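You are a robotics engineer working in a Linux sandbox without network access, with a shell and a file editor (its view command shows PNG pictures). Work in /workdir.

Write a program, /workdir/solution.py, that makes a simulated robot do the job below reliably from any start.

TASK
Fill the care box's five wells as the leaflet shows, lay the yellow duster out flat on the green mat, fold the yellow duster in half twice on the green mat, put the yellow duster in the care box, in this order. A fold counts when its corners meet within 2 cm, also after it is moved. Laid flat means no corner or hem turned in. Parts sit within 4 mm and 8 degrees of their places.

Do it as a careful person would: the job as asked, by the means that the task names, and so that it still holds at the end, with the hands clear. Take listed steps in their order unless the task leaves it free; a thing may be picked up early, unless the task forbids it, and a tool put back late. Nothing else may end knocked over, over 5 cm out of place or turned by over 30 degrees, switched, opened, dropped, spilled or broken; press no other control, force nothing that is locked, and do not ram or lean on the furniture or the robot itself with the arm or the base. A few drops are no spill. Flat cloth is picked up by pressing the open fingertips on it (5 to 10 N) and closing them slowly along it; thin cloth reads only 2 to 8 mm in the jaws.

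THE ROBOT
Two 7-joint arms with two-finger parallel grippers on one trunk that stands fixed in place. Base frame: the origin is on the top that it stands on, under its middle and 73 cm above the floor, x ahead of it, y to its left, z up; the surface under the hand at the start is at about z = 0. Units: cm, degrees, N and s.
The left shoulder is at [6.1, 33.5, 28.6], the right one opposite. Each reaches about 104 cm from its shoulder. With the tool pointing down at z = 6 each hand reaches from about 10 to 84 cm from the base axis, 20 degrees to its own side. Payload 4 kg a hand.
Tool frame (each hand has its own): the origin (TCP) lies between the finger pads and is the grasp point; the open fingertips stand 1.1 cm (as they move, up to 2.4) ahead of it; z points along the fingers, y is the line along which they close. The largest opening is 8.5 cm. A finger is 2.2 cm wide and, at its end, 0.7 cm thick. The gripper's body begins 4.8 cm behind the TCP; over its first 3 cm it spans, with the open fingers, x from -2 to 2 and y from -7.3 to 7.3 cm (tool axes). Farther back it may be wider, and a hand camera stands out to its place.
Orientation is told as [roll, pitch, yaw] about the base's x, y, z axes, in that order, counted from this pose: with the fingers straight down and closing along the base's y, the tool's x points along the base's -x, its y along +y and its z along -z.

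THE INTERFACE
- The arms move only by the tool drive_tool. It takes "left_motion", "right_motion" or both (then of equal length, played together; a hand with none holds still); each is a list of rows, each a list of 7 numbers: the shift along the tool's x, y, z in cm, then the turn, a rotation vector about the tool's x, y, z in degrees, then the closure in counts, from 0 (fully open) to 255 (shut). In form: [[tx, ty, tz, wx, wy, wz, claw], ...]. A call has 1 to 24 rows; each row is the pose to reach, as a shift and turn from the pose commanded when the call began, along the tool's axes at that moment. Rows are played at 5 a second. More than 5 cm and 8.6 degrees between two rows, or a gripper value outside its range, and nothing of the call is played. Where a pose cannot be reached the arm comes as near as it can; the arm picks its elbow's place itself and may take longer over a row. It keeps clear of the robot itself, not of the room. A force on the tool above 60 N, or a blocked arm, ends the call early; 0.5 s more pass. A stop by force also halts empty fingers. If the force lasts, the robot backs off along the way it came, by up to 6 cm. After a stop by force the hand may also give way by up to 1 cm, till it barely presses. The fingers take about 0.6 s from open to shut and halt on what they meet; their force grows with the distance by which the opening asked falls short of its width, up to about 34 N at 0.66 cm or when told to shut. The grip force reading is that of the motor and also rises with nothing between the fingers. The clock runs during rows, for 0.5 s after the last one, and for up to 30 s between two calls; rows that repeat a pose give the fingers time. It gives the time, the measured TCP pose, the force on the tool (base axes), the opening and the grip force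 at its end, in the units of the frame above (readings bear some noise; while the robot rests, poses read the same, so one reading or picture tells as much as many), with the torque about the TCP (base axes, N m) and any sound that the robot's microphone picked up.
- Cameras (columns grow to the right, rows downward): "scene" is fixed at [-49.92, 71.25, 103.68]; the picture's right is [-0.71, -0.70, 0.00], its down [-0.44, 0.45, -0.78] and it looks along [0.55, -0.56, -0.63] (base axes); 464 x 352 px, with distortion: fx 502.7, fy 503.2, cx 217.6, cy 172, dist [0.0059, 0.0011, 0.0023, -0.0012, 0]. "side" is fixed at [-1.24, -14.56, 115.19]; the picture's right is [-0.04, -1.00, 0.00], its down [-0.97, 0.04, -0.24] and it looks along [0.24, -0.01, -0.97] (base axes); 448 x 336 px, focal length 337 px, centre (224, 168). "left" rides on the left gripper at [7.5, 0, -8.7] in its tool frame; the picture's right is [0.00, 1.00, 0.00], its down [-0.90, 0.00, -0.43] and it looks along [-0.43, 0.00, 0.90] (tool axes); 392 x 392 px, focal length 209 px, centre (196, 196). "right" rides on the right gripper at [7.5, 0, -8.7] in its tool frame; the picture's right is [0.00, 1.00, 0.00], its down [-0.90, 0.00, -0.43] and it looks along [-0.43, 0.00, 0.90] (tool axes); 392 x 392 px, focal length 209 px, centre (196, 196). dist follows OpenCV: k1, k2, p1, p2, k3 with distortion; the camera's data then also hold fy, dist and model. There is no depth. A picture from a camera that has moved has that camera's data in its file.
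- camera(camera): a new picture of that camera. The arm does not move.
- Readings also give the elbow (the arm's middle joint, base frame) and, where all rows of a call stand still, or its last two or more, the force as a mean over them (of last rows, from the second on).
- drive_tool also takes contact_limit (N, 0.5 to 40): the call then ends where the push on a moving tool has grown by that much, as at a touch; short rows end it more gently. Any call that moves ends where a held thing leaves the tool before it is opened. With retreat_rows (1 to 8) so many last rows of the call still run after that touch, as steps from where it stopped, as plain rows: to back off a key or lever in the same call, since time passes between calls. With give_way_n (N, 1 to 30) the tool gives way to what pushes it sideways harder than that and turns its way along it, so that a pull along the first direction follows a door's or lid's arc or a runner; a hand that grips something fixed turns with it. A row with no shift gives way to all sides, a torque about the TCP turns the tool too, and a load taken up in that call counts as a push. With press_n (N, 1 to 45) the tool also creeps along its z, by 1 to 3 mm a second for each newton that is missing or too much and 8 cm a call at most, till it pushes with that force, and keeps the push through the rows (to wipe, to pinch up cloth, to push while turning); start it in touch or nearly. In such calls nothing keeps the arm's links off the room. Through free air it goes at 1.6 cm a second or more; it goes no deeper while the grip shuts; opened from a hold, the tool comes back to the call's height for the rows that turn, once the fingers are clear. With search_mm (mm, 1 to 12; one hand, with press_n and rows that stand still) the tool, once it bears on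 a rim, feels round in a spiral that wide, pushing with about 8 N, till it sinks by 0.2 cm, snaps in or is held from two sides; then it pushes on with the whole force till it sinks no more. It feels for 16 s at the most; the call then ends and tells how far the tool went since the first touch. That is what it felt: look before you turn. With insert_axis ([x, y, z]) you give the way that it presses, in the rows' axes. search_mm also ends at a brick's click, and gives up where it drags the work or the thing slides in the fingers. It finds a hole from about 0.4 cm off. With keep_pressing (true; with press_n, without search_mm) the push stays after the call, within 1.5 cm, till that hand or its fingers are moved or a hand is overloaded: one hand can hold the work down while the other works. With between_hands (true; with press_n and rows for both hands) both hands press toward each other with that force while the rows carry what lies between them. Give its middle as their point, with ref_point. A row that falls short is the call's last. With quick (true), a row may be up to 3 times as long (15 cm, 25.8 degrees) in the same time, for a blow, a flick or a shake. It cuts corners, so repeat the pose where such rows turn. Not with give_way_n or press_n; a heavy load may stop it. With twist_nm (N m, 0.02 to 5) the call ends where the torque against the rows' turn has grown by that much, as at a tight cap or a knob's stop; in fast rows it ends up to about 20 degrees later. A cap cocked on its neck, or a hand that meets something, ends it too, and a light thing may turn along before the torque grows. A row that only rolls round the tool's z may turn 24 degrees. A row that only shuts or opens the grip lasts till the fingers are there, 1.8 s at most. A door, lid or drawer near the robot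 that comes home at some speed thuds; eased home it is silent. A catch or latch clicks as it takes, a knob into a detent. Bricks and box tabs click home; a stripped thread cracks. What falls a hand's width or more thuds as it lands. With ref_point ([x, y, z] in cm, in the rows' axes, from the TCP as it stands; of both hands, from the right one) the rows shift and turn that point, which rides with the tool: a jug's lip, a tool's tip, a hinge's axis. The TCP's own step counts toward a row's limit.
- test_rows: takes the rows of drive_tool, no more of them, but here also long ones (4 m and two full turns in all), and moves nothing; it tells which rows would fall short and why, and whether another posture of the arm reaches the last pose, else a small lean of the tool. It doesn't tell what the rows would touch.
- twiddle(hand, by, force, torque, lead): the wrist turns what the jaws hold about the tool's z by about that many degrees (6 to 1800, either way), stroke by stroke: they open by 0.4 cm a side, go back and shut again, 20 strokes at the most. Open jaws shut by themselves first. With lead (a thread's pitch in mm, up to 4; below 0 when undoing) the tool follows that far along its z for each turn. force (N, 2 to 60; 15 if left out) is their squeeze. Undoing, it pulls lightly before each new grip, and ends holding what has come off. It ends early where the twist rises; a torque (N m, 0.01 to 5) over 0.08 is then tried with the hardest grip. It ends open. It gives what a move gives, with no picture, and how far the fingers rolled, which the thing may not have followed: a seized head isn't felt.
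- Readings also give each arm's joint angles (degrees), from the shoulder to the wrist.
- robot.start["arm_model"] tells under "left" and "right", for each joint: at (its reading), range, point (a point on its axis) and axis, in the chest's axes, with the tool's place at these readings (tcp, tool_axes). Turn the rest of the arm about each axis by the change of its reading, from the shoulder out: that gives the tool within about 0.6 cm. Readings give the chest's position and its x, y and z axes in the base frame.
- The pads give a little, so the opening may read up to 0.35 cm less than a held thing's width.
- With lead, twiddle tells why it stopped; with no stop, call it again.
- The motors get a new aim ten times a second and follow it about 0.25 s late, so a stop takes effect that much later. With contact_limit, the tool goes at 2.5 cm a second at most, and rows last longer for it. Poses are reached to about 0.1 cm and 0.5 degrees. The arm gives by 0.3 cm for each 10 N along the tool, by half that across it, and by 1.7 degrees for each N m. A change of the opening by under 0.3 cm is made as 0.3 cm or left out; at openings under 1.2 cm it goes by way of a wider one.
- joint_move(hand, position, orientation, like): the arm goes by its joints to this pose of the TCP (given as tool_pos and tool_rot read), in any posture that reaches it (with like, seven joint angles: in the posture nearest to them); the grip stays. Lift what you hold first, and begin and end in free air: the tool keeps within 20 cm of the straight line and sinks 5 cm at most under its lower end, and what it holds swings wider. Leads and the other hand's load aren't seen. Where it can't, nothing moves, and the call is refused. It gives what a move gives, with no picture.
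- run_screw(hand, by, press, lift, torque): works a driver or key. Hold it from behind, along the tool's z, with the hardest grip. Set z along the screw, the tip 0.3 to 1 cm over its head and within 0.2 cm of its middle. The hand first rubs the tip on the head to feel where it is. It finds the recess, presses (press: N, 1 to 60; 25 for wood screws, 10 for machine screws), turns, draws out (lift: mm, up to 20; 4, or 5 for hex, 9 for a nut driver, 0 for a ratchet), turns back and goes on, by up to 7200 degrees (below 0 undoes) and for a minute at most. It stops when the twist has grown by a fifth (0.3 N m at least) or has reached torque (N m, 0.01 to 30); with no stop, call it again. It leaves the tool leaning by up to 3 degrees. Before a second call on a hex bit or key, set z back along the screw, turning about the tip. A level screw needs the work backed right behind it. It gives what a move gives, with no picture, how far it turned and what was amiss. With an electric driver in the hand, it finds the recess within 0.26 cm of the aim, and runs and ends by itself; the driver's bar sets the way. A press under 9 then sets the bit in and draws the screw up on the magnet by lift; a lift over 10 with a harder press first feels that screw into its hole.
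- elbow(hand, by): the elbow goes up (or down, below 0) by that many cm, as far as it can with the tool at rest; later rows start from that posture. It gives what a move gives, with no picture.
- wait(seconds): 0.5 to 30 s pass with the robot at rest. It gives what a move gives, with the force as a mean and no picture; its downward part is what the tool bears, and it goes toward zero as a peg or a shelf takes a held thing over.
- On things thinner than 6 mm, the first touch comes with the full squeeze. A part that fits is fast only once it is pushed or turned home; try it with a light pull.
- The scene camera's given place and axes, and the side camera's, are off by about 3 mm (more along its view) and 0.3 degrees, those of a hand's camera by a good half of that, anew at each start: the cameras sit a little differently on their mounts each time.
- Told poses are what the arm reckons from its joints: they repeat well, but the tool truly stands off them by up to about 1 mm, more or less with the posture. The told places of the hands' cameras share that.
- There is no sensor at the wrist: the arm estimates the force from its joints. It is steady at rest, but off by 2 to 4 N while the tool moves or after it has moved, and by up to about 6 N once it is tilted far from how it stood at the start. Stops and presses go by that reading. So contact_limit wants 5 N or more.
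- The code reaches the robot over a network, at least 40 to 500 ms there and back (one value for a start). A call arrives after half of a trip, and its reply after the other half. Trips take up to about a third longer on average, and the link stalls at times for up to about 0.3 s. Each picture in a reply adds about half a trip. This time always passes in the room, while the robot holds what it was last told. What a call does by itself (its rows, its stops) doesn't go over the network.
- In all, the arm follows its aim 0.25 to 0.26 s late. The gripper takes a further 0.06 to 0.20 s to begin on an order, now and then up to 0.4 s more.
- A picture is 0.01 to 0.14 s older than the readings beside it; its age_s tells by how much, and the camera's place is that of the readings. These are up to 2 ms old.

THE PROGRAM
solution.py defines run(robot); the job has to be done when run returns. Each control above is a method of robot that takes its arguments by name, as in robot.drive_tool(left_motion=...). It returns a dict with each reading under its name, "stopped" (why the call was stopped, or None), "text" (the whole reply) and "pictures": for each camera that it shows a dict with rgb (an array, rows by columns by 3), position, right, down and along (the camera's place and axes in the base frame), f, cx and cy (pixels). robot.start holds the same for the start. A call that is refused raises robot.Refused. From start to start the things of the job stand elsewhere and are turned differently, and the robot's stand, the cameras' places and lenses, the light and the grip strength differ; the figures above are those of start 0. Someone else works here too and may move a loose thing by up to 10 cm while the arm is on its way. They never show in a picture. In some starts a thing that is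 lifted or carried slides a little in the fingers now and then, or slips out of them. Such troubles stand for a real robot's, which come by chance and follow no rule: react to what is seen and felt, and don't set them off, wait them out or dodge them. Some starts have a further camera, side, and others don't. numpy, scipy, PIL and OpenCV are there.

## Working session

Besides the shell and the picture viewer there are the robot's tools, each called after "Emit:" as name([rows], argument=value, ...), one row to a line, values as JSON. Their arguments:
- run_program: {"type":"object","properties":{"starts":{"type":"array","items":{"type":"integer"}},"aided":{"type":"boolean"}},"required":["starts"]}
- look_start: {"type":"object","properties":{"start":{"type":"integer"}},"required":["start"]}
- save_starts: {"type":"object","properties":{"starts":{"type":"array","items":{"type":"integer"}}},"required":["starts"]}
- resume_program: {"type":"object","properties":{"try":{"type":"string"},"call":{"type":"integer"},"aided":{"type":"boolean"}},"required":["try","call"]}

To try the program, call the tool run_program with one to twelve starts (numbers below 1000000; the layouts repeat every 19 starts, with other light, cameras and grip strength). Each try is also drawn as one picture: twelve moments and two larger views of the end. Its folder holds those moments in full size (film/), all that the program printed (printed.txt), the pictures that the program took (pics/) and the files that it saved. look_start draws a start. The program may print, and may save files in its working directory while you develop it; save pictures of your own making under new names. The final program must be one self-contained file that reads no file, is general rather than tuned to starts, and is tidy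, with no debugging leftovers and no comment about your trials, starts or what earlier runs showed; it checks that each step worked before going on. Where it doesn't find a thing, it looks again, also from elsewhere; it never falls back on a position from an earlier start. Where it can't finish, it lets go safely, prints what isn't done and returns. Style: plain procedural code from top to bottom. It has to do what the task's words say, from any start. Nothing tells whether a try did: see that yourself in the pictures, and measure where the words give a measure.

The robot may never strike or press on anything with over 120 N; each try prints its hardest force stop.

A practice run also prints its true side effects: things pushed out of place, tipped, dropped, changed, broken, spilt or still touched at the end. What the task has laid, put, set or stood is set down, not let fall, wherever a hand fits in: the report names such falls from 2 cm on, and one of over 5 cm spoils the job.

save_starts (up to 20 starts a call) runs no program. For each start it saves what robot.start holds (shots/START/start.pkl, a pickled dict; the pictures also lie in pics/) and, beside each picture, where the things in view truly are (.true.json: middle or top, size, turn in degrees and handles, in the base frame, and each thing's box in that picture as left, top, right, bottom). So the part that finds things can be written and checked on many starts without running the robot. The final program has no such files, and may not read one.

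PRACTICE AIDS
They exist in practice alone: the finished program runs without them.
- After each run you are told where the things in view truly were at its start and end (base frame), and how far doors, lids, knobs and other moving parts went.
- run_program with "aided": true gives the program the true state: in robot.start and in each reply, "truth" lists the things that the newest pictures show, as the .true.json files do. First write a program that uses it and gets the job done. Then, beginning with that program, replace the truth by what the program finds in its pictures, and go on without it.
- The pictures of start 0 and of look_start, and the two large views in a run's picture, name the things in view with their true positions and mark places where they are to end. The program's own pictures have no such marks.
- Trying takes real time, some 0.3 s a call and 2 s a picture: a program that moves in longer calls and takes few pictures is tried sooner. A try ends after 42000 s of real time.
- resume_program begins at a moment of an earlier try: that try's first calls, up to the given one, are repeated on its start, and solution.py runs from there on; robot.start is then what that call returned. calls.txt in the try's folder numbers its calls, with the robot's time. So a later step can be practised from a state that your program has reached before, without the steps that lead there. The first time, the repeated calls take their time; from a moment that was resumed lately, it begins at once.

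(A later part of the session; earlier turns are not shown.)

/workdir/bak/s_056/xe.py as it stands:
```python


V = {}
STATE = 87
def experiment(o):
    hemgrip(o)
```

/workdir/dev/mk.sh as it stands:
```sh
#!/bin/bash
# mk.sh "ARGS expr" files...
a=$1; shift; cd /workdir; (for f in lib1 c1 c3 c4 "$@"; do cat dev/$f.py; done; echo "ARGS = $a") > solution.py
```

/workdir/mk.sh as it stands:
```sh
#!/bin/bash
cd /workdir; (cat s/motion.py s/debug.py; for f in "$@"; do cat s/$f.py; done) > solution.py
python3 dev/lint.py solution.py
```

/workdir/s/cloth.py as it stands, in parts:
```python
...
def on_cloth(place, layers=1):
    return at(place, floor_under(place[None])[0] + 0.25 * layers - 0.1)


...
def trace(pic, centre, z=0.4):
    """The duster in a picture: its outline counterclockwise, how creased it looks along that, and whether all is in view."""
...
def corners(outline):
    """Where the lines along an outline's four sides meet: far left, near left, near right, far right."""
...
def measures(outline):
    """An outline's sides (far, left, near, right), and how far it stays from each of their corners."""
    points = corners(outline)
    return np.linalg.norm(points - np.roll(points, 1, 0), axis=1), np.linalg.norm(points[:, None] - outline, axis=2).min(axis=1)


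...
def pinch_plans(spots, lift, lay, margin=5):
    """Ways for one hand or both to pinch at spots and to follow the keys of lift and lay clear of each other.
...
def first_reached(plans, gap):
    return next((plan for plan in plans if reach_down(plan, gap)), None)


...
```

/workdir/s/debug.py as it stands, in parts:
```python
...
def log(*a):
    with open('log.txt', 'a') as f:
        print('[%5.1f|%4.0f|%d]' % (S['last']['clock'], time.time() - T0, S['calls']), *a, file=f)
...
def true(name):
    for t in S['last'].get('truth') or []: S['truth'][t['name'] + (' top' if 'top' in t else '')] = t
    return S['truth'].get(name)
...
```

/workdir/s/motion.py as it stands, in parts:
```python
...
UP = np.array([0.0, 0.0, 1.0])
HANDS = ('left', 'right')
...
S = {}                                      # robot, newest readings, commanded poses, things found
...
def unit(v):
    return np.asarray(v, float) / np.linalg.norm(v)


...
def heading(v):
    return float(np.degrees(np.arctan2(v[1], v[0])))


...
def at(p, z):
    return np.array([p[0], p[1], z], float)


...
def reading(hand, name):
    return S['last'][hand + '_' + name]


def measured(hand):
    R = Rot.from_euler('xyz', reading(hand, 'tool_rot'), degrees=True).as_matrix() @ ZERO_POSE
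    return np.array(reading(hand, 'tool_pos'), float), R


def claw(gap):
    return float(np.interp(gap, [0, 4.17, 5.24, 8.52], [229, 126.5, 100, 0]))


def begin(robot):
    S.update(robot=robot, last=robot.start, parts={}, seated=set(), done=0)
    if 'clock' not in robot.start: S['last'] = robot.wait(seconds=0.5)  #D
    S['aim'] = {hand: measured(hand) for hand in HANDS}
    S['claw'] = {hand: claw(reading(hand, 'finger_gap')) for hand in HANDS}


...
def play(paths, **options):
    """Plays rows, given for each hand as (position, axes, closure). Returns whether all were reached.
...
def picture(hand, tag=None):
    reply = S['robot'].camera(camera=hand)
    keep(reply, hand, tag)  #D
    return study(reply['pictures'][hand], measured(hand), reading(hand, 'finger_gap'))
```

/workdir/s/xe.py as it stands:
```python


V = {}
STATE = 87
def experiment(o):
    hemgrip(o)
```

```bash
cd /workdir; cat > dev/t55.py <<'E'
import sys,glob,re,ast,numpy as np
np.set_printoptions(precision=1,suppress=True,linewidth=220,sign=' ',floatmode='fixed')
R=[]
for pat in sys.argv[1].split('+'):
  for d in sorted(glob.glob('runs/'+pat+'*'),key=lambda d:int(d.split('start')[1])):
    for l in open(d+'/log.txt'):
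        m=re.search(r'\] (\w+) duster (\[\[.*\]\])',l)
        if m: C=np.array(ast.literal_eval(m.group(2))); t=m.group(1)
        m=re.search(r'\] area (\d+) sides, cuts \[(.*?)\] \[(.*?)\]',l)
        if m: cuts=np.array(m.group(3).split(),float); sides=np.array(m.group(2).split(),float)
        if 'RESULT flat' in l:
            c=C.mean(axis=0); o=[int(np.argmax((C-c)[:,:2]@v)) for v in ([1,1],[-1,1],[-1,-1],[1,-1])]; F=C[o]; fc=cuts
        if 'RESULT fold1' in l:
            G=C[o]
            for side,(f,n) in (('L',(0,1)),('R',(3,2))):
                R.append((np.linalg.norm(G[f]-G[n]),'%s %3s %s far z %.1f cut %.1f | near z %.1f cut %.1f | f1 far-near %s z %s  cut1 %.1f'%(pat,d.split('start')[1],side,F[f,2],fc[f],F[n,2],fc[n],(G[f]-G[n])[:2],G[[f,n],2],cuts[n]),F[f,2],F[n,2]))
R.sort()
for e,s,zf,zn in R:
    if e>1.2 or max(zf,zn)>=1.1: print('%4.1f'%e,s)
print(len(R))
E
python3 dev/t55.py 045+046+047+051+056
```

```text
 0.2 051 102 L far z 1.7 cut 0.5 | near z 0.3 cut 0.2 | f1 far-near [ 0.2 -0.1] z [ 0.3  0.4]  cut1 0.7
 0.4 051  96 R far z 1.4 cut 0.2 | near z 0.3 cut 0.2 | f1 far-near [ 0.4  0.1] z [ 0.3  0.3]  cut1 0.6
 0.4 045  57 L far z 1.3 cut 0.2 | near z 0.3 cut 0.4 | f1 far-near [ 0.2  0.4] z [ 0.3  0.3]  cut1 0.4
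 0.6 046  74 R far z 1.4 cut 0.4 | near z 0.3 cut 0.3 | f1 far-near [ 0.5  0.4] z [ 0.3  0.4]  cut1 0.4
 0.7 047  83 R far z 1.4 cut 0.3 | near z 0.3 cut 0.2 | f1 far-near [ 0.7  0.0] z [ 0.3  0.3]  cut1 0.4
 0.7 046  79 R far z 1.1 cut 0.7 | near z 0.3 cut 0.4 | f1 far-near [ 0.5  0.5] z [ 0.3  0.3]  cut1 0.4
 0.8 046  78 R far z 1.2 cut 0.7 | near z 0.3 cut 0.4 | f1 far-near [ 0.7  0.3] z [ 0.3  0.3]  cut1 0.8
 0.9 047  86 L far z 1.4 cut 0.2 | near z 0.6 cut 0.5 | f1 far-near [ 0.5  0.2] z [ 0.3  1.0]  cut1 0.4
 1.0 047  83 R far z 1.3 cut 0.4 | near z 0.3 cut 0.4 | f1 far-near [ 0.9 -0.2] z [ 0.3  0.7]  cut1 0.5
 1.1 045  63 R far z 1.1 cut 0.4 | near z 0.3 cut 0.2 | f1 far-near [ 0.8  0.7] z [ 0.3  0.3]  cut1 0.3
 1.1 045  62 R far z 1.6 cut 0.2 | near z 0.3 cut 0.3 | f1 far-near [ 1.0 -0.4] z [ 0.3  0.3]  cut1 0.8
 1.1 051  93 L far z 0.3 cut 0.2 | near z 1.2 cut 0.3 | f1 far-near [ 0.0  0.3] z [ 0.3  1.4]  cut1 0.3
 1.2 047  84 R far z 0.6 cut 0.3 | near z 1.1 cut 0.5 | f1 far-near [ 0.6 -0.5] z [ 0.3  1.2]  cut1 0.7
 1.3 045  58 L far z 0.6 cut 0.2 | near z 0.9 cut 0.5 | f1 far-near [ 0.2  0.9] z [ 0.3  1.2]  cut1 0.3
 1.3 045  64 R far z 0.3 cut 0.2 | near z 0.4 cut 0.5 | f1 far-near [ 0.6  1.1] z [ 0.3  0.6]  cut1 0.8
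 1.3 056 116 R far z 0.3 cut 0.4 | near z 1.3 cut 0.1 | f1 far-near [ 0.5 -0.7] z [ 0.3  1.3]  cut1 0.4
 1.4 047  92 L far z 0.3 cut 0.3 | near z 0.6 cut 0.4 | f1 far-near [ 0.4  1.1] z [ 0.3  1.0]  cut1 0.6
 1.4 047  85 L far z 0.3 cut 0.4 | near z 0.3 cut 0.7 | f1 far-near [ 0.2  1.4] z [ 0.3  0.4]  cut1 0.2
 1.4 051 104 L far z 0.3 cut 0.7 | near z 1.1 cut 0.2 | f1 far-near [ 1.1  0.1] z [ 0.3  1.2]  cut1 0.2
 1.4 047  89 R far z 0.3 cut 0.2 | near z 0.3 cut 0.3 | f1 far-near [ 1.3  0.0] z [ 1.5  0.9]  cut1 0.4
 1.6 045  64 R far z 0.3 cut 0.1 | near z 1.2 cut 0.4 | f1 far-near [ 0.4  1.3] z [ 0.3  1.1]  cut1 0.5
 1.7 051  97 L far z 0.7 cut 0.1 | near z 1.7 cut 0.2 | f1 far-near [ 0.1  0.4] z [ 0.3  1.9]  cut1 0.2
 1.7 051  95 L far z 0.3 cut 0.3 | near z 1.8 cut 0.8 | f1 far-near [-0.4  0.6] z [ 0.5  2.0]  cut1 1.1
 1.7 051 100 L far z 0.9 cut 0.6 | near z 1.0 cut 0.6 | f1 far-near [ 0.4  1.1] z [ 0.8  2.0]  cut1 0.5
 1.9 047  85 L far z 0.8 cut 0.3 | near z 1.5 cut 0.9 | f1 far-near [-0.5  1.1] z [ 0.3  1.8]  cut1 0.6
 1.9 051 101 R far z 0.5 cut 0.2 | near z 0.3 cut 0.5 | f1 far-near [-1.9 -0.1] z [ 0.3  0.6]  cut1 0.4
 2.0 051 103 L far z 0.3 cut 0.5 | near z 0.6 cut 0.4 | f1 far-near [-1.3 -1.4] z [ 1.5  1.0]  cut1 1.8
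 2.0 051 103 R far z 0.3 cut 0.4 | near z 1.5 cut 0.1 | f1 far-near [ 0.1 -1.4] z [ 0.5  1.9]  cut1 0.6
 2.0 045  63 L far z 0.8 cut 0.0 | near z 1.5 cut 0.5 | f1 far-near [-0.4  1.2] z [ 0.3  1.9]  cut1 0.7
 2.1 047  83 L far z 1.4 cut 0.8 | near z 0.3 cut 0.6 | f1 far-near [ 1.5 -1.4] z [ 0.3  0.3]  cut1 0.8
 2.1 046  73 L far z 0.3 cut 0.4 | near z 2.0 cut 0.6 | f1 far-near [-0.1  1.0] z [ 0.6  2.4]  cut1 0.6
 2.1 047  83 L far z 1.6 cut 0.8 | near z 0.3 cut 0.5 | f1 far-near [ 1.6 -1.3] z [ 0.3  0.3]  cut1 0.6
 2.3 047  81 L far z 0.7 cut 0.3 | near z 0.3 cut 0.8 | f1 far-near [ 0.5  2.2] z [ 0.3  0.4]  cut1 0.5
 2.7 056 116 L far z 1.5 cut 0.5 | near z 0.3 cut 0.1 | f1 far-near [ 1.9 -1.9] z [ 0.3  0.3]  cut1 0.6
 2.8 051  97 L far z 0.5 cut 0.2 | near z 1.8 cut 0.3 | f1 far-near [-0.1  2.1] z [ 0.3  2.1]  cut1 0.7
 3.3 045  68 L far z 1.6 cut 0.7 | near z 0.3 cut 0.3 | f1 far-near [ 2.8 -1.7] z [ 0.3  0.3]  cut1 0.4
 3.9 045  68 L far z 0.8 cut 0.3 | near z 0.4 cut 0.2 | f1 far-near [ 3.7 -1.2] z [ 0.3  0.3]  cut1 0.5
 3.9 047  81 R far z 1.5 cut 0.6 | near z 1.1 cut 0.2 | f1 far-near [-1.3  3.5] z [ 0.3  1.4]  cut1 3.2
 4.5 045  64 L far z 0.3 cut 0.2 | near z 0.3 cut 0.6 | f1 far-near [ 3.9  1.7] z [ 1.7  0.3]  cut1 1.8
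 5.9 045  64 L far z 0.3 cut 0.3 | near z 0.3 cut 0.6 | f1 far-near [ 5.6  0.3] z [ 2.0  0.3]  cut1 1.2
 6.6 051 101 R far z 2.8 cut 0.6 | near z 0.3 cut 0.6 | f1 far-near [ 4.7  4.6] z [ 0.3  0.3]  cut1 0.7
158
```

```bash
cd /workdir; cat > dev/t56.py <<'E'
import sys,glob,re,ast,numpy as np
for pat in sys.argv[1].split('+'):
  for d in sorted(glob.glob('runs/'+pat+'*'),key=lambda d:int(d.split('start')[1])):
    H=[]; G=[]; op=''; prev=None
    for l in open(d+'/log.txt'):
        m=re.search(r'GRIPS (.*) cost',l)
        if m: G+=[np.array(list(map(float,p.split()))) for p in re.findall(r'\[(.*?)\]',m.group(1))]
        m=re.search(r'LAY span (\S+) to (\d+) var (\S+) (\S+) (\S+)',l)
        if m: op='L%s'%m.group(5)
        if 'UNROLL' in l: op='U'
        if 'SLIDE' in l: op='SL'
        m=re.search(r'\] (heap|op|smooth|fold1|fold2|stow) duster (\[\[.*\]\])',l)
        if m:
            C=np.array(ast.literal_eval(m.group(2))); t=m.group(1)
            held=[prev is not None and any(np.hypot(*(g-c)[:2])<5 for g in G) for c in (prev if prev is not None else C)]
            H.append((op or {'op':'D','smooth':'s'}.get(t,t),held,C[:,2])); G=[]; op=''; prev=C
        if 'RESULT flat' in l:
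            for k in range(4):
                if H[-1][2][k]>=1.1: print(pat,d.split('start')[1],k,' '.join('%s%s:%.1f'%(o,'*' if h[k] and o[0] in 'LD' else '',z[k]) for o,h,z in H[-9:]))
E
python3 dev/t56.py 045+046+047+051+056
```

```text
045 57 3 heap:0.1 D*:0.4 L0.3:0.4 L0:2.0 s:1.3 SL:1.3
045 62 2 heap:0.1 D*:0.3 L0.3:0.3 L0:1.6 L-0.1*:2.6 s:1.6
045 63 1 heap:0.4 D:0.3 L0.3:0.4 L0*:1.3 L-0.1:1.3 s:1.1
045 63 3 heap:-5.9 D:0.3 L0.3:0.3 L0:1.4 L-0.1*:1.2 s:1.5
045 64 3 heap:1.2 D:0.3 L0.3*:0.3 L0:1.8 L-0.1:1.1 s:1.2
045 68 3 L0.3*:1.5 s:0.8 SL:0.8 fold1:0.3 L0.3*:1.6 L0:1.6 L-0.1*:1.6 s:1.5 SL:1.6
046 73 3 heap:0.1 D:0.4 L0.3:0.3 L0.3*:0.3 L-0.1:1.1 L-0.1*:2.4 L-0.1:2.5 L-0.1*:3.0 s:1.9
046 74 1 heap:0.1 D:0.3 L0.3:1.7 L0.3*:0.6 s:1.1
046 78 2 heap:0.1 D*:0.4 L0.3:0.3 L0:1.0 s:1.0 s:0.8 SL:1.2
046 79 3 heap:-4.9 D:0.3 L0.3:0.3 L0.3:0.9 L-0.1*:1.1 s:1.2
047 81 2 L-0.1*:0.3 L-0.1*:0.3 s:0.3 fold1:0.5 L0.3*:1.0 L0*:0.9 L-0.1*:1.2 s:1.0 SL:1.1
047 81 3 L-0.1:0.3 L-0.1*:0.4 s:0.3 fold1:0.5 L0.3:0.3 L0*:1.2 L-0.1:2.2 s:2.7 SL:1.5
047 83 0 heap:0.1 D:0.3 L0.3*:0.3 L0*:0.3 L-0.1:2.0 s:1.5 U:1.5 s:1.4
047 83 3 heap:1.2 D:0.5 L0.3*:0.3 L0:0.3 L-0.1:1.4 s:1.4 U:1.4 s:1.6
047 83 0 L0.3*:0.3 L0*:0.3 L-0.1:2.0 s:1.5 U:1.5 s:1.4 fold1:0.3 L0.3*:1.4 s:1.3
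047 83 3 L0.3*:0.3 L0:0.3 L-0.1:1.4 s:1.4 U:1.4 s:1.6 fold1:0.3 L0.3*:1.3 s:1.4
047 84 1 heap:0.1 D:0.6 L0.3:0.5 L0*:0.5 L-0.1*:1.4 s:1.1
047 85 1 fold1:0.4 L0.3*:0.3 L0:0.6 L1.2*:0.3 L0.3:0.6 L-0.1*:2.7 s:1.7 U:1.5 s:1.5
047 86 1 L0.3:0.3 L0*:0.3 s:0.3 U:0.3 s:0.3 U:0.3 s:0.3 L-0.1:2.2 s:1.4
051 93 2 heap:0.1 D:2.3 L0.3:0.4 L-0.1*:1.5 s:1.2 SL:1.2
051 95 3 D:0.3 D:0.3 L0.3*:0.3 L0:0.3 L0.3:2.3 L-0.1*:2.0 s:1.6 U:1.8 s:1.8
051 96 1 heap:0.1 D:0.3 L0.3*:0.3 L-0.1*:3.1 L-0.1:2.1 s:1.4
051 97 3 heap:-4.5 D:0.3 L0.3:1.3 L0*:2.1 L-0.1*:2.3 L-0.1:2.2 s:1.7
051 97 3 s:2.4 U:1.3 s:1.7 U:1.4 s:1.9 L-0.1:2.0 s:1.9 U:1.9 s:1.8
051 101 3 heap:-5.9 D:0.3 L0.3:0.3 L0*:0.3 L1.2*:0.4 L-0.1:3.4 s:3.4 U:2.8
051 102 1 fold1:0.6 fold2:0.4 D*:0.4 D:0.3 L0.3:0.6 L0*:2.9 L0.3:2.2 L-0.1:2.2 s:1.7
051 103 3 D:0.5 L0.3*:0.3 L0:0.6 L1.2*:0.3 L0.3:2.1 L0:0.5 L1.2*:1.8 s:1.6 SL:1.5
051 104 1 fold1:0.3 fold2:0.3 stow:0.3 D:0.3 L0.3*:0.4 L0.3*:0.3 L-0.1:1.3 s:1.1 SL:1.1
056 116 1 heap:0.1 D:0.3 L0.3*:0.3 L0:1.6 s:1.5
056 116 3 heap:-4.5 D:0.4 L0.3:0.7 L0*:1.7 s:1.3
```

```bash
cd /workdir; cat mk14.sh; sed -n 1,45p s/x14.py; tail -20 s/x14.py; sed -n 60,82p runs/056_start116/calls.txt | cut -c1-150; grep -n "def first_look" -A32 s/places.py
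```

```text
#!/bin/bash
cd /workdir; printf '\n\nV = {}\nSTATE = %s\ndef experiment(o):\n    %s\n' "$1" "$2" > s/xe.py
./mk.sh vision places models parts cloth fold x14 xe


def layers(tag):
    C = np.array(true('yellow duster')['own_corners'])[S['order']]
    d = max(np.linalg.norm(a - b) for a in C for b in C)
    if d > 12:
        log('%-6s L3-L4' % tag, C[1] - C[0], 'L2-L1', C[2] - C[3], 'z', C[:, 2], 'L3', C[1, :2], 'L2', C[2, :2])
    else:
        m = C - C.mean(axis=0)
        log('%-6s y' % tag, m[:, 1], 'x', m[:, 0], 'z', C[:, 2], 'MAX %.1f' % d, 'D %.2f' % ((m[1, 1] + m[2, 1]) if C[:, 2].max() < 3.5 else -(m[1, 2] + m[2, 2])))


def du(tag=''):
    if tag in ('hang', 'laid', 'ridge', 'taken', 'carried'): layers(tag)


def open_side(pic, place, yaw):
    steps = np.arange(-4, 3, 0.05)
    places = at(place, 0.3) + steps[:, None, None] * way(yaw) + np.array([-4, -1.5, 1.5, 4])[:, None] * way(yaw + 90)
    cloth = sample(yellow(pic['rgb'].astype(np.float32)) * pic['open'], project(pic, places)) > 0.5
    log('EDGE', steps[cloth.argmax(axis=0)])
    return place + np.median(steps[cloth.argmax(axis=0)[cloth.any(axis=0)]] if cloth.any() else 0) * way(yaw)


def trial(outline, slide=1.5, bite=4.4, force=7, rub=4, lean=-20, into=0.45, inset=1.25, asides=(0.8, 0.4), fold=True):
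    far_left, near_left, near_right, far_right = corners(outline)
    far, near = (far_left + far_right) / 2, (near_left + near_right) / 2
    yaw = heading(far - near)
    back = way(yaw)
    far, near = far + asides[0] * way(yaw + 90), near + asides[1] * way(yaw + 90)
    axes = {'left': downward(yaw, -9), 'right': downward(yaw + 180, lean)}
    poses = {'left': at_tips(at(far - 4.5 * back, 0.45), axes['left']), 'right': at_tips(at(near + 2.3 * back, 0.45), axes['right'])}
    plan = dict(crease_plan(far - back, near + 1.5 * back, yaw), poses=poses)
    assert reach_down(plan, bite)
    layers('before'); picture('right', 'before')
    play({hand: [(S['aim'][hand][0] + f * slide * back, S['aim'][hand][1], claw(bite)) for f in (0, 0, 0, 0.25, 0.5, 0.75, 1, 1, 1)] for hand in HANDS}, press_n=rub)
    layers('slid'); shows(HANDS)
    left = at(far + (slide / 2 - inset) * back, 0.5)
    move({hand: [(measured(hand)[0] + 1.2 * UP, axes[hand]), at_tips(at(tip, 1.5), axes[hand])] for hand, tip in (('left', left), ('right', near + 1.9 * back))}, step=1.2, hold=2)
    layers('off')
    hem = open_side(picture('right', 'hem'), near, yaw); picture('left', 'crease')
    right = at(hem + (into + 1.1 * np.cos(np.radians(lean))) * back, 0.35)
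    move({hand: [at_tips(tip + 0.3 * UP, axes[hand])] for hand, tip in (('left', left), ('right', right))}, step=0.6, hold=1)
    pinch(HANDS, bite, force)
    picture('right', 'ridge_r'); picture('left', 'ridge_l')
    layers('before')
    squeeze({'left': 0, 'right': stop}, force, 8)
    layers('first'); picture('right', 'first'); log('GAPS', [reading(h, 'finger_gap') for h in HANDS])
    play({'left': [(*at_tips(at(left + f * draw * back, z), downward(yaw, -9 - 8 * f)), SHUT) for z, f in zip(np.linspace(0.7, lift, 7), np.linspace(0, 1, 7))] + [(*at_tips(at(left + draw * back, lift), downward(yaw, -17)), SHUT)] * 2,
          'right': [(*at_tips(at(right, z), axes['right']), claw(stop)) for z in (0.8, 1.1, 1.1)]})
    left = left + draw * back
    layers('lifted'); hem = hem_at(picture('right', 'arch'), near, yaw); log('GAPS', [reading(h, 'finger_gap') for h in HANDS])
    right = hem + (overlap - 1.1 * np.cos(np.radians(lean))) * back
    move({'right': [at_tips(at(right, height), axes['right'])]}, step=0.7, hold=2)
    picture('right', 'poised')
    stay(['right'], [claw(2.4), claw(1.7), claw(1.3), SHUT, SHUT])
    log('GAPS', [reading(h, 'finger_gap') for h in HANDS]); picture('right', 'ridge_r')
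    if 0.2 < reading('right', 'finger_gap') < 0.9:
        plan = crease_plan(left, right, yaw)
        layers('ridge'); swing(plan['grips'], plan['lift'], step=3.2, hold=1)
        layers('hang'); picture('right', 'hang')
        lay(plan['grips'], plan['lay'], plan['slant']); layers('laid')
        log('GAPS', [reading(h, 'finger_gap') for h in HANDS]); picture('right', 'laid_r')
        release(HANDS, 4)
        layers('free'); picture('right', 'free')
60 132.1 s camera
61 132.9 s test_rows
62 136.2 s drive_tool
63 137.5 s drive_tool
64 140.9 s drive_tool
65 143.0 s drive_tool
66 143.4 s test_rows
67 148.3 s drive_tool
68 149.4 s drive_tool
69 152.8 s drive_tool
70 154.3 s drive_tool
71 154.3 s test_rows
72 158.5 s drive_tool
73 158.6 s test_rows
74 160.8 s drive_tool
75 160.9 s camera
76 161.3 s test_rows
77 165.2 s drive_tool
78 166.4 s drive_tool
79 170.7 s drive_tool
80 172.5 s drive_tool
81 175.0 s drive_tool
82 178.0 s drive_tool
```

```bash
cd /workdir; sed -n '/^def run/,$p' s/x14.py; cat > s/x15.py <<'E'


def zs(tag):
    C = np.array(true('yellow duster')['own_corners']); c = C.mean(axis=0)
    o = [int(np.argmax((C - c)[:, :2] @ v)) for v in ([1, 1], [-1, 1], [-1, -1], [1, -1])]
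    log('%-8s' % tag, ' '.join('%s%d %s' % (n, k, C[k]) for n, k in zip('FL NL NR FR'.split(), o)))


def crimp(outline, pair, inner=4.5, outer=1.0, by=1.3, force=5, rub=0):
    points = corners(outline)
    outs = {hand: unit(points[k] - points.mean(axis=0)) for hand, k in zip(HANDS, pair)}
    spots = {hand: (on_cloth(points[k] - (inner - 0.65) * outs[hand]), heading(outs[hand]), 2, 2 * outs[hand]) for hand, k in zip(HANDS, pair)}
    keys = [(at(spots['left'][0] + spots['right'][0], 16) / 2, 0, 0)]
    assert first_reached(pinch_plans(spots, keys, keys), 1.3)
    wide = inner - outer
    def rows(gaps, start):
        return {hand: [(S['aim'][hand][0] + (g - start) / 2 * outs[hand], S['aim'][hand][1], claw(g)) for g in gaps] for hand in HANDS}
    play(rows([*np.linspace(1.3, wide, 5), wide, wide], 1.3), **({'press_n': rub} if rub else {}))
    zs('hover'); picture('left', 'hover_l'); picture('right', 'hover_r')
    play(rows([wide] * 4 + [*np.linspace(wide, wide - by, 5), wide - by, wide - by], wide), press_n=force)
    zs('arched'); picture('left', 'arch_l'); picture('right', 'arch_r'); log([reading(h, 'finger_gap') for h in HANDS])
    play({hand: [(measured(hand)[0] + z * UP, R, S['claw'][hand]) for z in (1, 3, 6, 6)] for hand, (p, R) in S['aim'].items()})
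    zs('lifted'); picture('left', 'off_l'); picture('right', 'off_r')


def run(robot):
    begin(robot)
    S['mat'], S['box'] = (np.array([MAT[0], MAT[1], 0.0]), 0.0), (np.array([MAT[0] + 1.5, MAT[1] - 37, 0.0]), 0.0)
    S.update(held=[], trail=0, missed=[], repeats=0)
    pic = picture('left', 'start')
    shape = trace(pic, S['mat'][0])
    zs('start'); log(*measures(shape['outline']))
    experiment(shape['outline'])
E
cat > mk15.sh <<'E'
#!/bin/bash
cd /workdir; printf '\n\nMAT = %s\ndef experiment(o):\n    %s\n' "$1" "$2" > s/xe.py
./mk.sh vision places models parts cloth fold x15 xe
E
chmod +x mk15.sh; ./mk15.sh "(39.5, 23.5)" "crimp(o, (0, 2))"; grep -n "def obstacles" -A22 s/*.py | head -50
```

```text
def run(robot):
    begin(robot)
    mat, order = STATES[STATE]
    S.update(mat=(at(mat, 0), 0.0), box=(at(mat, 0) + [1.5, -37, 0], 0.0), parts={}, trail=0, order=order)
    try:
        o = trace(picture('left', 'start'), on_mat(4.6, -3))['outline'] if reading('left', 'finger_gap') > 5.5 else None
        experiment(o)
    finally:
        print(''.join(l.split(']', 1)[1] for l in open('log.txt') if 'LAG' not in l and 'GRIPS' not in l))


def wide(outline, bites=(5, 8), force=7, lean=-12, into=2.0, inset=1.25, asides=(0.6, 0.4), rows=10, hands=HANDS, least=0.36):
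    far_left, near_left, near_right, far_right = corners(outline)
    far, near = (far_left + far_right) / 2, (near_left + near_right) / 2
    yaw = heading(far - near)
    back = way(yaw)
    far, near = far + asides[0] * way(yaw + 90), near + asides[1] * way(yaw + 90)
    axes = {'left': downward(yaw, -9), 'right': downward(yaw + 180, lean)}
    tips_ = {'left': far - inset * back, 'right': near + into * back}
    B = dict(zip(HANDS, bites))
    poses = {h: at_tips(at(tips_[h], 0.45), axes[h]) for h in HANDS}
    plan = dict(crease_plan(tips_['left'], tips_['right'], yaw), poses=poses)
    assert reach_down(plan, max(bites))
    ahead = lambda gap: np.sqrt(5.7 ** 2 - (gap / 2 - 0.6) ** 2) - 3.3
    play({h: [(S['aim'][h][0], axes[h], claw(B[h]))] * 2 + [(S['aim'][h][0] + (TIP - ahead(B[h])) * axes[h][:, 2], axes[h], claw(B[h]))] * 2 for h in HANDS})
    layers('before'); picture('right', 'before')
    for shares in ([1] * 3 + list(np.linspace(1, 0.45, rows // 2 + 1)[1:]), list(np.linspace(0.45, 0, rows // 2 + 1)[1:]) + [0]):
        play({h: [(S['aim'][h][0] - (ahead(f * B[h]) - ahead(reading(h, 'finger_gap'))) * axes[h][:, 2], axes[h], claw(f * B[h]) if f else SHUT) for f in shares] for h in hands}, press_n=force)
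        layers('closing'); shows(HANDS); picture('right', 'closing')
    play({h: [(measured(h)[0] + z * UP, S['aim'][h][1], SHUT) for z in (0.2, 0.2, 0.7, 1.4, 2.2, 2.2)] for h in hands})
    log('GAPS', [reading(h, 'finger_gap') for h in HANDS]); layers('lifted')
    picture('right', 'ridge_r'); picture('left', 'ridge_l')
    if reading('right', 'finger_gap') > least:
        lay_crease(plan, 90)
        log('GAPS', [reading(h, 'finger_gap') for h in HANDS]); picture('right', 'laid_r')
        release(HANDS, 4)
        layers('free')


def ahead(gap):
    return np.sqrt(5.7 ** 2 - (gap / 2 - 0.6) ** 2) - 3.3


def tip_of(hand):
    p, R = measured(hand)
    return p + TIP * R[:, 2]


def squeeze(goals, force, rows, wait=3):
    starts = {h: reading(h, 'finger_gap') for h in goals}
    play({h: [(S['aim'][h][0] - (ahead(g) - ahead(starts[h])) * S['aim'][h][1][:, 2], S['aim'][h][1], claw(g) if g else SHUT)
              for g in [starts[h]] * wait + list(np.linspace(starts[h], goal, rows + 1)[1:]) + [goal]] for h, goal in goals.items()}, press_n=force)


def open_at(tip, R, gap):
    p, R = at_tips(tip, R)
    return p + (TIP - ahead(gap)) * R[:, 2], R, claw(gap)


def tall(outline, lbite=7, force=6, lean=-12, into=2.0, inset=1.25, asides=(0.6, 0.4), lift=5, stops=(3, 3), height=0.75, draw=0):
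    far_left, near_left, near_right, far_right = corners(outline)
    far, near = (far_left + far_right) / 2, (near_left + near_right) / 2
    yaw = heading(far - near)
    back = way(yaw)
    left, right = far + asides[0] * way(yaw + 90) - inset * back, near + asides[1] * way(yaw + 90) + into * back
    axes = {'left': downward(yaw, -9), 'right': downward(yaw + 180, lean)}
    poses = {'left': open_at(at(left, 0.45), axes['left'], lbite)[:2], 'right': open_at(at(right, 0.45), axes['right'], 8.2)[:2]}
    assert reach_down(dict(crease_plan(left, right, yaw), poses=poses), 8.2)
    play({h: [(*S['aim'][h], claw(g))] * 2 for h, g in zip(HANDS, (lbite, 8.2))})
    layers('before')
    squeeze({'left': 0, 'right': stops[0]}, force, 8)
    layers('first'); picture('right', 'first'); log('GAPS', [reading(h, 'finger_gap') for h in HANDS])
    if len(stops) > 1:
        play({'left': [(*at_tips(at(left + f * draw * back, z), downward(yaw, -9 - 8 * f)), SHUT) for z, f in zip(np.linspace(0.7, lift, 6), np.linspace(0, 1, 6))],
              'right': [open_at(at(right, z), axes['right'], g) for z, g in ((1, stops[0]), (1.3, stops[0]), (1.3, 5), (1.3, 7), (1.2, 8.2), (0.8, 8.2), (0.8, 8.2), (0.8, 8.2))]})
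        left = left + draw * back
        layers('lifted'); picture('right', 'arch'); log('GAPS', [reading(h, 'finger_gap') for h in HANDS])
        squeeze({'right': stops[1]}, force, 6)
        layers('second'); picture('right', 'second')
    play({'right': [(*at_tips(at(right, height), axes['right']), c) for c in (claw(stops[-1]), claw(stops[-1]), claw(2), claw(1.3), SHUT, SHUT)]})
    log('GAPS', [reading(h, 'finger_gap') for h in HANDS]); picture('right', 'ridge_r')
    if 0.34 < reading('right', 'finger_gap') < 0.9:
        lay_crease(crease_plan(left, right, yaw), 90)
        log('GAPS', [reading(h, 'finger_gap') for h in HANDS]); picture('right', 'laid_r')
        release(HANDS, 4)
        layers('free'); picture('right', 'free')


def hem_at(pic, place, yaw, offsets=(-5, -4, -3, 3, 4, 5)):
    steps = np.arange(-4, 5, 0.05)
    places = at(place, 0.3) + steps[:, None, None] * way(yaw) + np.array(offsets)[:, None] * way(yaw + 90)
    cloth = sample(yellow(pic['rgb'].astype(np.float32)) * pic['open'], project(pic, places)) > 0.5
    log('EDGE', steps[cloth.argmax(axis=0)])
    return place + np.median(steps[cloth.argmax(axis=0)[cloth.any(axis=0)]] if cloth.any() else 0) * way(yaw)


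def hemgrip(outline, lbite=5, force=6, lean=-28, into=2.0, inset=1.25, asides=(0.6, 0.3), lift=6.5, stop=3.2, height=0.7, draw=1.0, overlap=1.3):
    far_left, near_left, near_right, far_right = corners(outline)
    far, near = (far_left + far_right) / 2, (near_left + near_right) / 2
    yaw = heading(far - near)
    back = way(yaw)
    near = near + asides[1] * way(yaw + 90)
    left, right = far + asides[0] * way(yaw + 90) - inset * back, near + into * back
    axes = {'left': downward(yaw, -9), 'right': downward(yaw + 180, lean)}
    poses = {'left': open_at(at(left, 0.45), axes['left'], lbite)[:2], 'right': open_at(at(right, 0.45), axes['right'], 8.2)[:2]}
    assert reach_down(dict(crease_plan(left, right, yaw), poses=poses), 8.2)
    play({h: [(*S['aim'][h], claw(g))] * 2 for h, g in zip(HANDS, (lbite, 8.2))})
    layers('before')
    squeeze({'left': 0, 'right': stop}, force, 8)
    layers('first'); picture('right', 'first'); log('GAPS', [reading(h, 'finger_gap') for h in HANDS])
    play({'left': [(*at_tips(at(left + f * draw * back, z), downward(yaw, -9 - 8 * f)), SHUT) for z, f in zip(np.linspace(0.7, lift, 7), np.linspace(0, 1, 7))] + [(*at_tips(at(left + draw * back, lift), downward(yaw, -17)), SHUT)] * 2,
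          'right': [(*at_tips(at(right, z), axes['right']), claw(stop)) for z in (0.8, 1.1, 1.1)]})
    left = left + draw * back
    layers('lifted'); hem = hem_at(picture('right', 'arch'), near, yaw); log('GAPS', [reading(h, 'finger_gap') for h in HANDS])
    right = hem + (overlap - 1.1 * np.cos(np.radians(lean))) * back
    move({'right': [at_tips(at(right, height), axes['right'])]}, step=0.7, hold=2)
    picture('right', 'poised')
    stay(['right'], [claw(2.4), claw(1.7), claw(1.3), SHUT, SHUT])
    log('GAPS', [reading(h, 'finger_gap') for h in HANDS]); picture('right', 'ridge_r')
    if 0.2 < reading('right', 'finger_gap') < 0.9:
        plan = crease_plan(left, right, yaw)
        layers('ridge'); swing(plan['grips'], plan['lift'], step=3.2, hold=1)
        layers('hang'); picture('right', 'hang')
        lay(plan['grips'], plan['lay'], plan['slant']); layers('laid')
        log('GAPS', [reading(h, 'finger_gap') for h in HANDS]); picture('right', 'laid_r')
        release(HANDS, 4)
        layers('free'); picture('right', 'free')
s/parts.py:7:def obstacles(but=None):
s/parts.py-8-    """Points on what a hand must keep off: the robot's feet and mast, the box, the leaflet and the other parts."""
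s/parts.py-9-    points = [ring(ORIGIN, 4.8, z) for z in (2, 5)] + [frame([-2.5, 0], 0, 17.5, 5, z) for z in (8, 11)]
s/parts.py-10-    points += [ring([-0.3 * z, 0], 2.5, 10 + z, 8) for z in range(0, 50, 3)]
s/parts.py-11-    points += [ring(s, 6.0, z, 24) for s in SHOULDER.values() for z in range(2, 36, 2)]
s/parts.py-12-    centre, yaw = S['box']
s/parts.py-13-    points += [frame(centre, yaw, BOX_LENGTH - d, BOX_WIDTH - d, BOX_RIM, 0.5) for d in (0, 2 * BOX_WALL)]
s/parts.py-14-    points += [frame(centre + WELL_ROW * way(yaw), yaw, INSERT_WIDTH, BOX_WIDTH - 2, WELL_TOP)]
s/parts.py-15-    points += [body(name, pose[:3], part_axes(pose)[0])[::2] for name, pose in S['parts'].items() if name != but]
s/parts.py-16-    return np.vstack(points + [leaflet()])
s/parts.py-17-
s/parts.py-18-
s/parts.py-19-def leaflet():
s/parts.py-20-    return in_box([[15 + 0.35 * z, y, z] for y in range(-26, 17, 3) for z in range(3, 28, 3)])
s/parts.py-21-
s/parts.py-22-
s/parts.py-23-def in_box(points):
s/parts.py-24-    centre, yaw = S['box']
s/parts.py-25-    return centre + np.asarray(points, float) @ turn(UP, yaw).T
s/parts.py-26-
s/parts.py-27-
s/parts.py-28-def well_mouth(index):
s/parts.py-29-    return in_box([WELL_ROW, (*WELLS, SLOT)[index][0], WELL_TOP])
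--
s/xo.py:1:def obstacles(but=None):
s/xo.py-2-    """Points on what a hand must keep off: the robot's feet and mast, the box, the leaflet and the other parts."""
s/xo.py-3-    points = [ring(ORIGIN, 4.8, z) for z in (2, 5)] + [frame([-2.5, 0], 0, 17.5, 5, z) for z in (8, 11)]
s/xo.py-4-    points += [ring([-0.3 * z, 0], 2.5, 10 + z, 8) for z in range(0, 50, 3)]
s/xo.py-5-    points += [ring(s, 6.0, z, 24) for s in SHOULDER.values() for z in range(2, 36, 2)]
s/xo.py-6-    centre, yaw = S['box']
s/xo.py-7-    points += [frame(centre, yaw, BOX_LENGTH - d, BOX_WIDTH - d, BOX_RIM, 0.5) for d in (0, 2 * BOX_WALL)]
s/xo.py-8-    points += [frame(centre + WELL_ROW * way(yaw), yaw, INSERT_WIDTH, BOX_WIDTH - 2, WELL_TOP)]
s/xo.py-9-    points += [body(name, pose[:3], part_axes(pose)[0])[::2] for name, pose in S['parts'].items() if name != but]
s/xo.py-10-    return np.vstack(points + [leaflet()])
s/xo.py-11-
s/xo.py-12-
s/xo.py-13-def leaflet():
s/xo.py-14-    return in_box([[15 + 0.35 * z, y, z] for y in range(-26, 17, 3) for z in range(3, 28, 3)])
s/xo.py-15-
s/xo.py-16-
s/xo.py-17-def in_box(points):
s/xo.py-18-    centre, yaw = S['box']
s/xo.py-19-    return centre + np.asarray(points, float) @ turn(UP, yaw).T
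s/xo.py-20-
s/xo.py-21-
```

```bash
cd /workdir; ls; ls s; cat s/x15.py; cat mk15.sh; cat mk.sh; wc -l s/*.py solution.py
```

```text
__pycache__
bak
dev
mk.sh
mk12.sh
mk14.sh
mk15.sh
mk4.sh
mk6.sh
pics
runs
s
s_old
shots
solution.py
start0
v
cloth.py
debug.py
fold.py
main.py
models.py
motion.py
parts.py
places.py
vision.py
x1.py
x10.py
x11.py
x12.py
x13.py
x14.py
x15.py
x2.py
x3.py
x4.py
x5.py
x6.py
x7.py
x8.py
x9.py
xe.py
xo.py


def zs(tag):
    C = np.array(true('yellow duster')['own_corners']); c = C.mean(axis=0)
    o = [int(np.argmax((C - c)[:, :2] @ v)) for v in ([1, 1], [-1, 1], [-1, -1], [1, -1])]
    log('%-8s' % tag, ' '.join('%s%d %s' % (n, k, C[k]) for n, k in zip('FL NL NR FR'.split(), o)))


def crimp(outline, pair, inner=4.5, outer=1.0, by=1.3, force=5, rub=0):
    points = corners(outline)
    outs = {hand: unit(points[k] - points.mean(axis=0)) for hand, k in zip(HANDS, pair)}
    spots = {hand: (on_cloth(points[k] - (inner - 0.65) * outs[hand]), heading(outs[hand]), 2, 2 * outs[hand]) for hand, k in zip(HANDS, pair)}
    keys = [(at(spots['left'][0] + spots['right'][0], 16) / 2, 0, 0)]
    assert first_reached(pinch_plans(spots, keys, keys), 1.3)
    wide = inner - outer
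    def rows(gaps, start):
        return {hand: [(S['aim'][hand][0] + (g - start) / 2 * outs[hand], S['aim'][hand][1], claw(g)) for g in gaps] for hand in HANDS}
    play(rows([*np.linspace(1.3, wide, 5), wide, wide], 1.3), **({'press_n': rub} if rub else {}))
    zs('hover'); picture('left', 'hover_l'); picture('right', 'hover_r')
    play(rows([wide] * 4 + [*np.linspace(wide, wide - by, 5), wide - by, wide - by], wide), press_n=force)
    zs('arched'); picture('left', 'arch_l'); picture('right', 'arch_r'); log([reading(h, 'finger_gap') for h in HANDS])
    play({hand: [(measured(hand)[0] + z * UP, R, S['claw'][hand]) for z in (1, 3, 6, 6)] for hand, (p, R) in S['aim'].items()})
    zs('lifted'); picture('left', 'off_l'); picture('right', 'off_r')


def run(robot):
    begin(robot)
    S['mat'], S['box'] = (np.array([MAT[0], MAT[1], 0.0]), 0.0), (np.array([MAT[0] + 1.5, MAT[1] - 37, 0.0]), 0.0)
    S.update(held=[], trail=0, missed=[], repeats=0)
    pic = picture('left', 'start')
    shape = trace(pic, S['mat'][0])
    zs('start'); log(*measures(shape['outline']))
    experiment(shape['outline'])
#!/bin/bash
cd /workdir; printf '\n\nMAT = %s\ndef experiment(o):\n    %s\n' "$1" "$2" > s/xe.py
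./mk.sh vision places models parts cloth fold x15 xe
#!/bin/bash
cd /workdir; (cat s/motion.py s/debug.py; for f in "$@"; do cat s/$f.py; done) > solution.py
python3 dev/lint.py solution.py
   569 s/cloth.py
    33 s/debug.py
   156 s/fold.py
    28 s/main.py
   177 s/models.py
   311 s/motion.py
   499 s/parts.py
   109 s/places.py
    90 s/vision.py
    88 s/x1.py
    54 s/x10.py
   120 s/x11.py
   119 s/x12.py
    29 s/x13.py
   184 s/x14.py
    33 s/x15.py
     7 s/x2.py
     9 s/x3.py
    71 s/x4.py
    56 s/x5.py
    41 s/x6.py
    12 s/x7.py
    30 s/x8.py
    19 s/x9.py
     5 s/xe.py
    21 s/xo.py
  1982 solution.py
  4852 total
```

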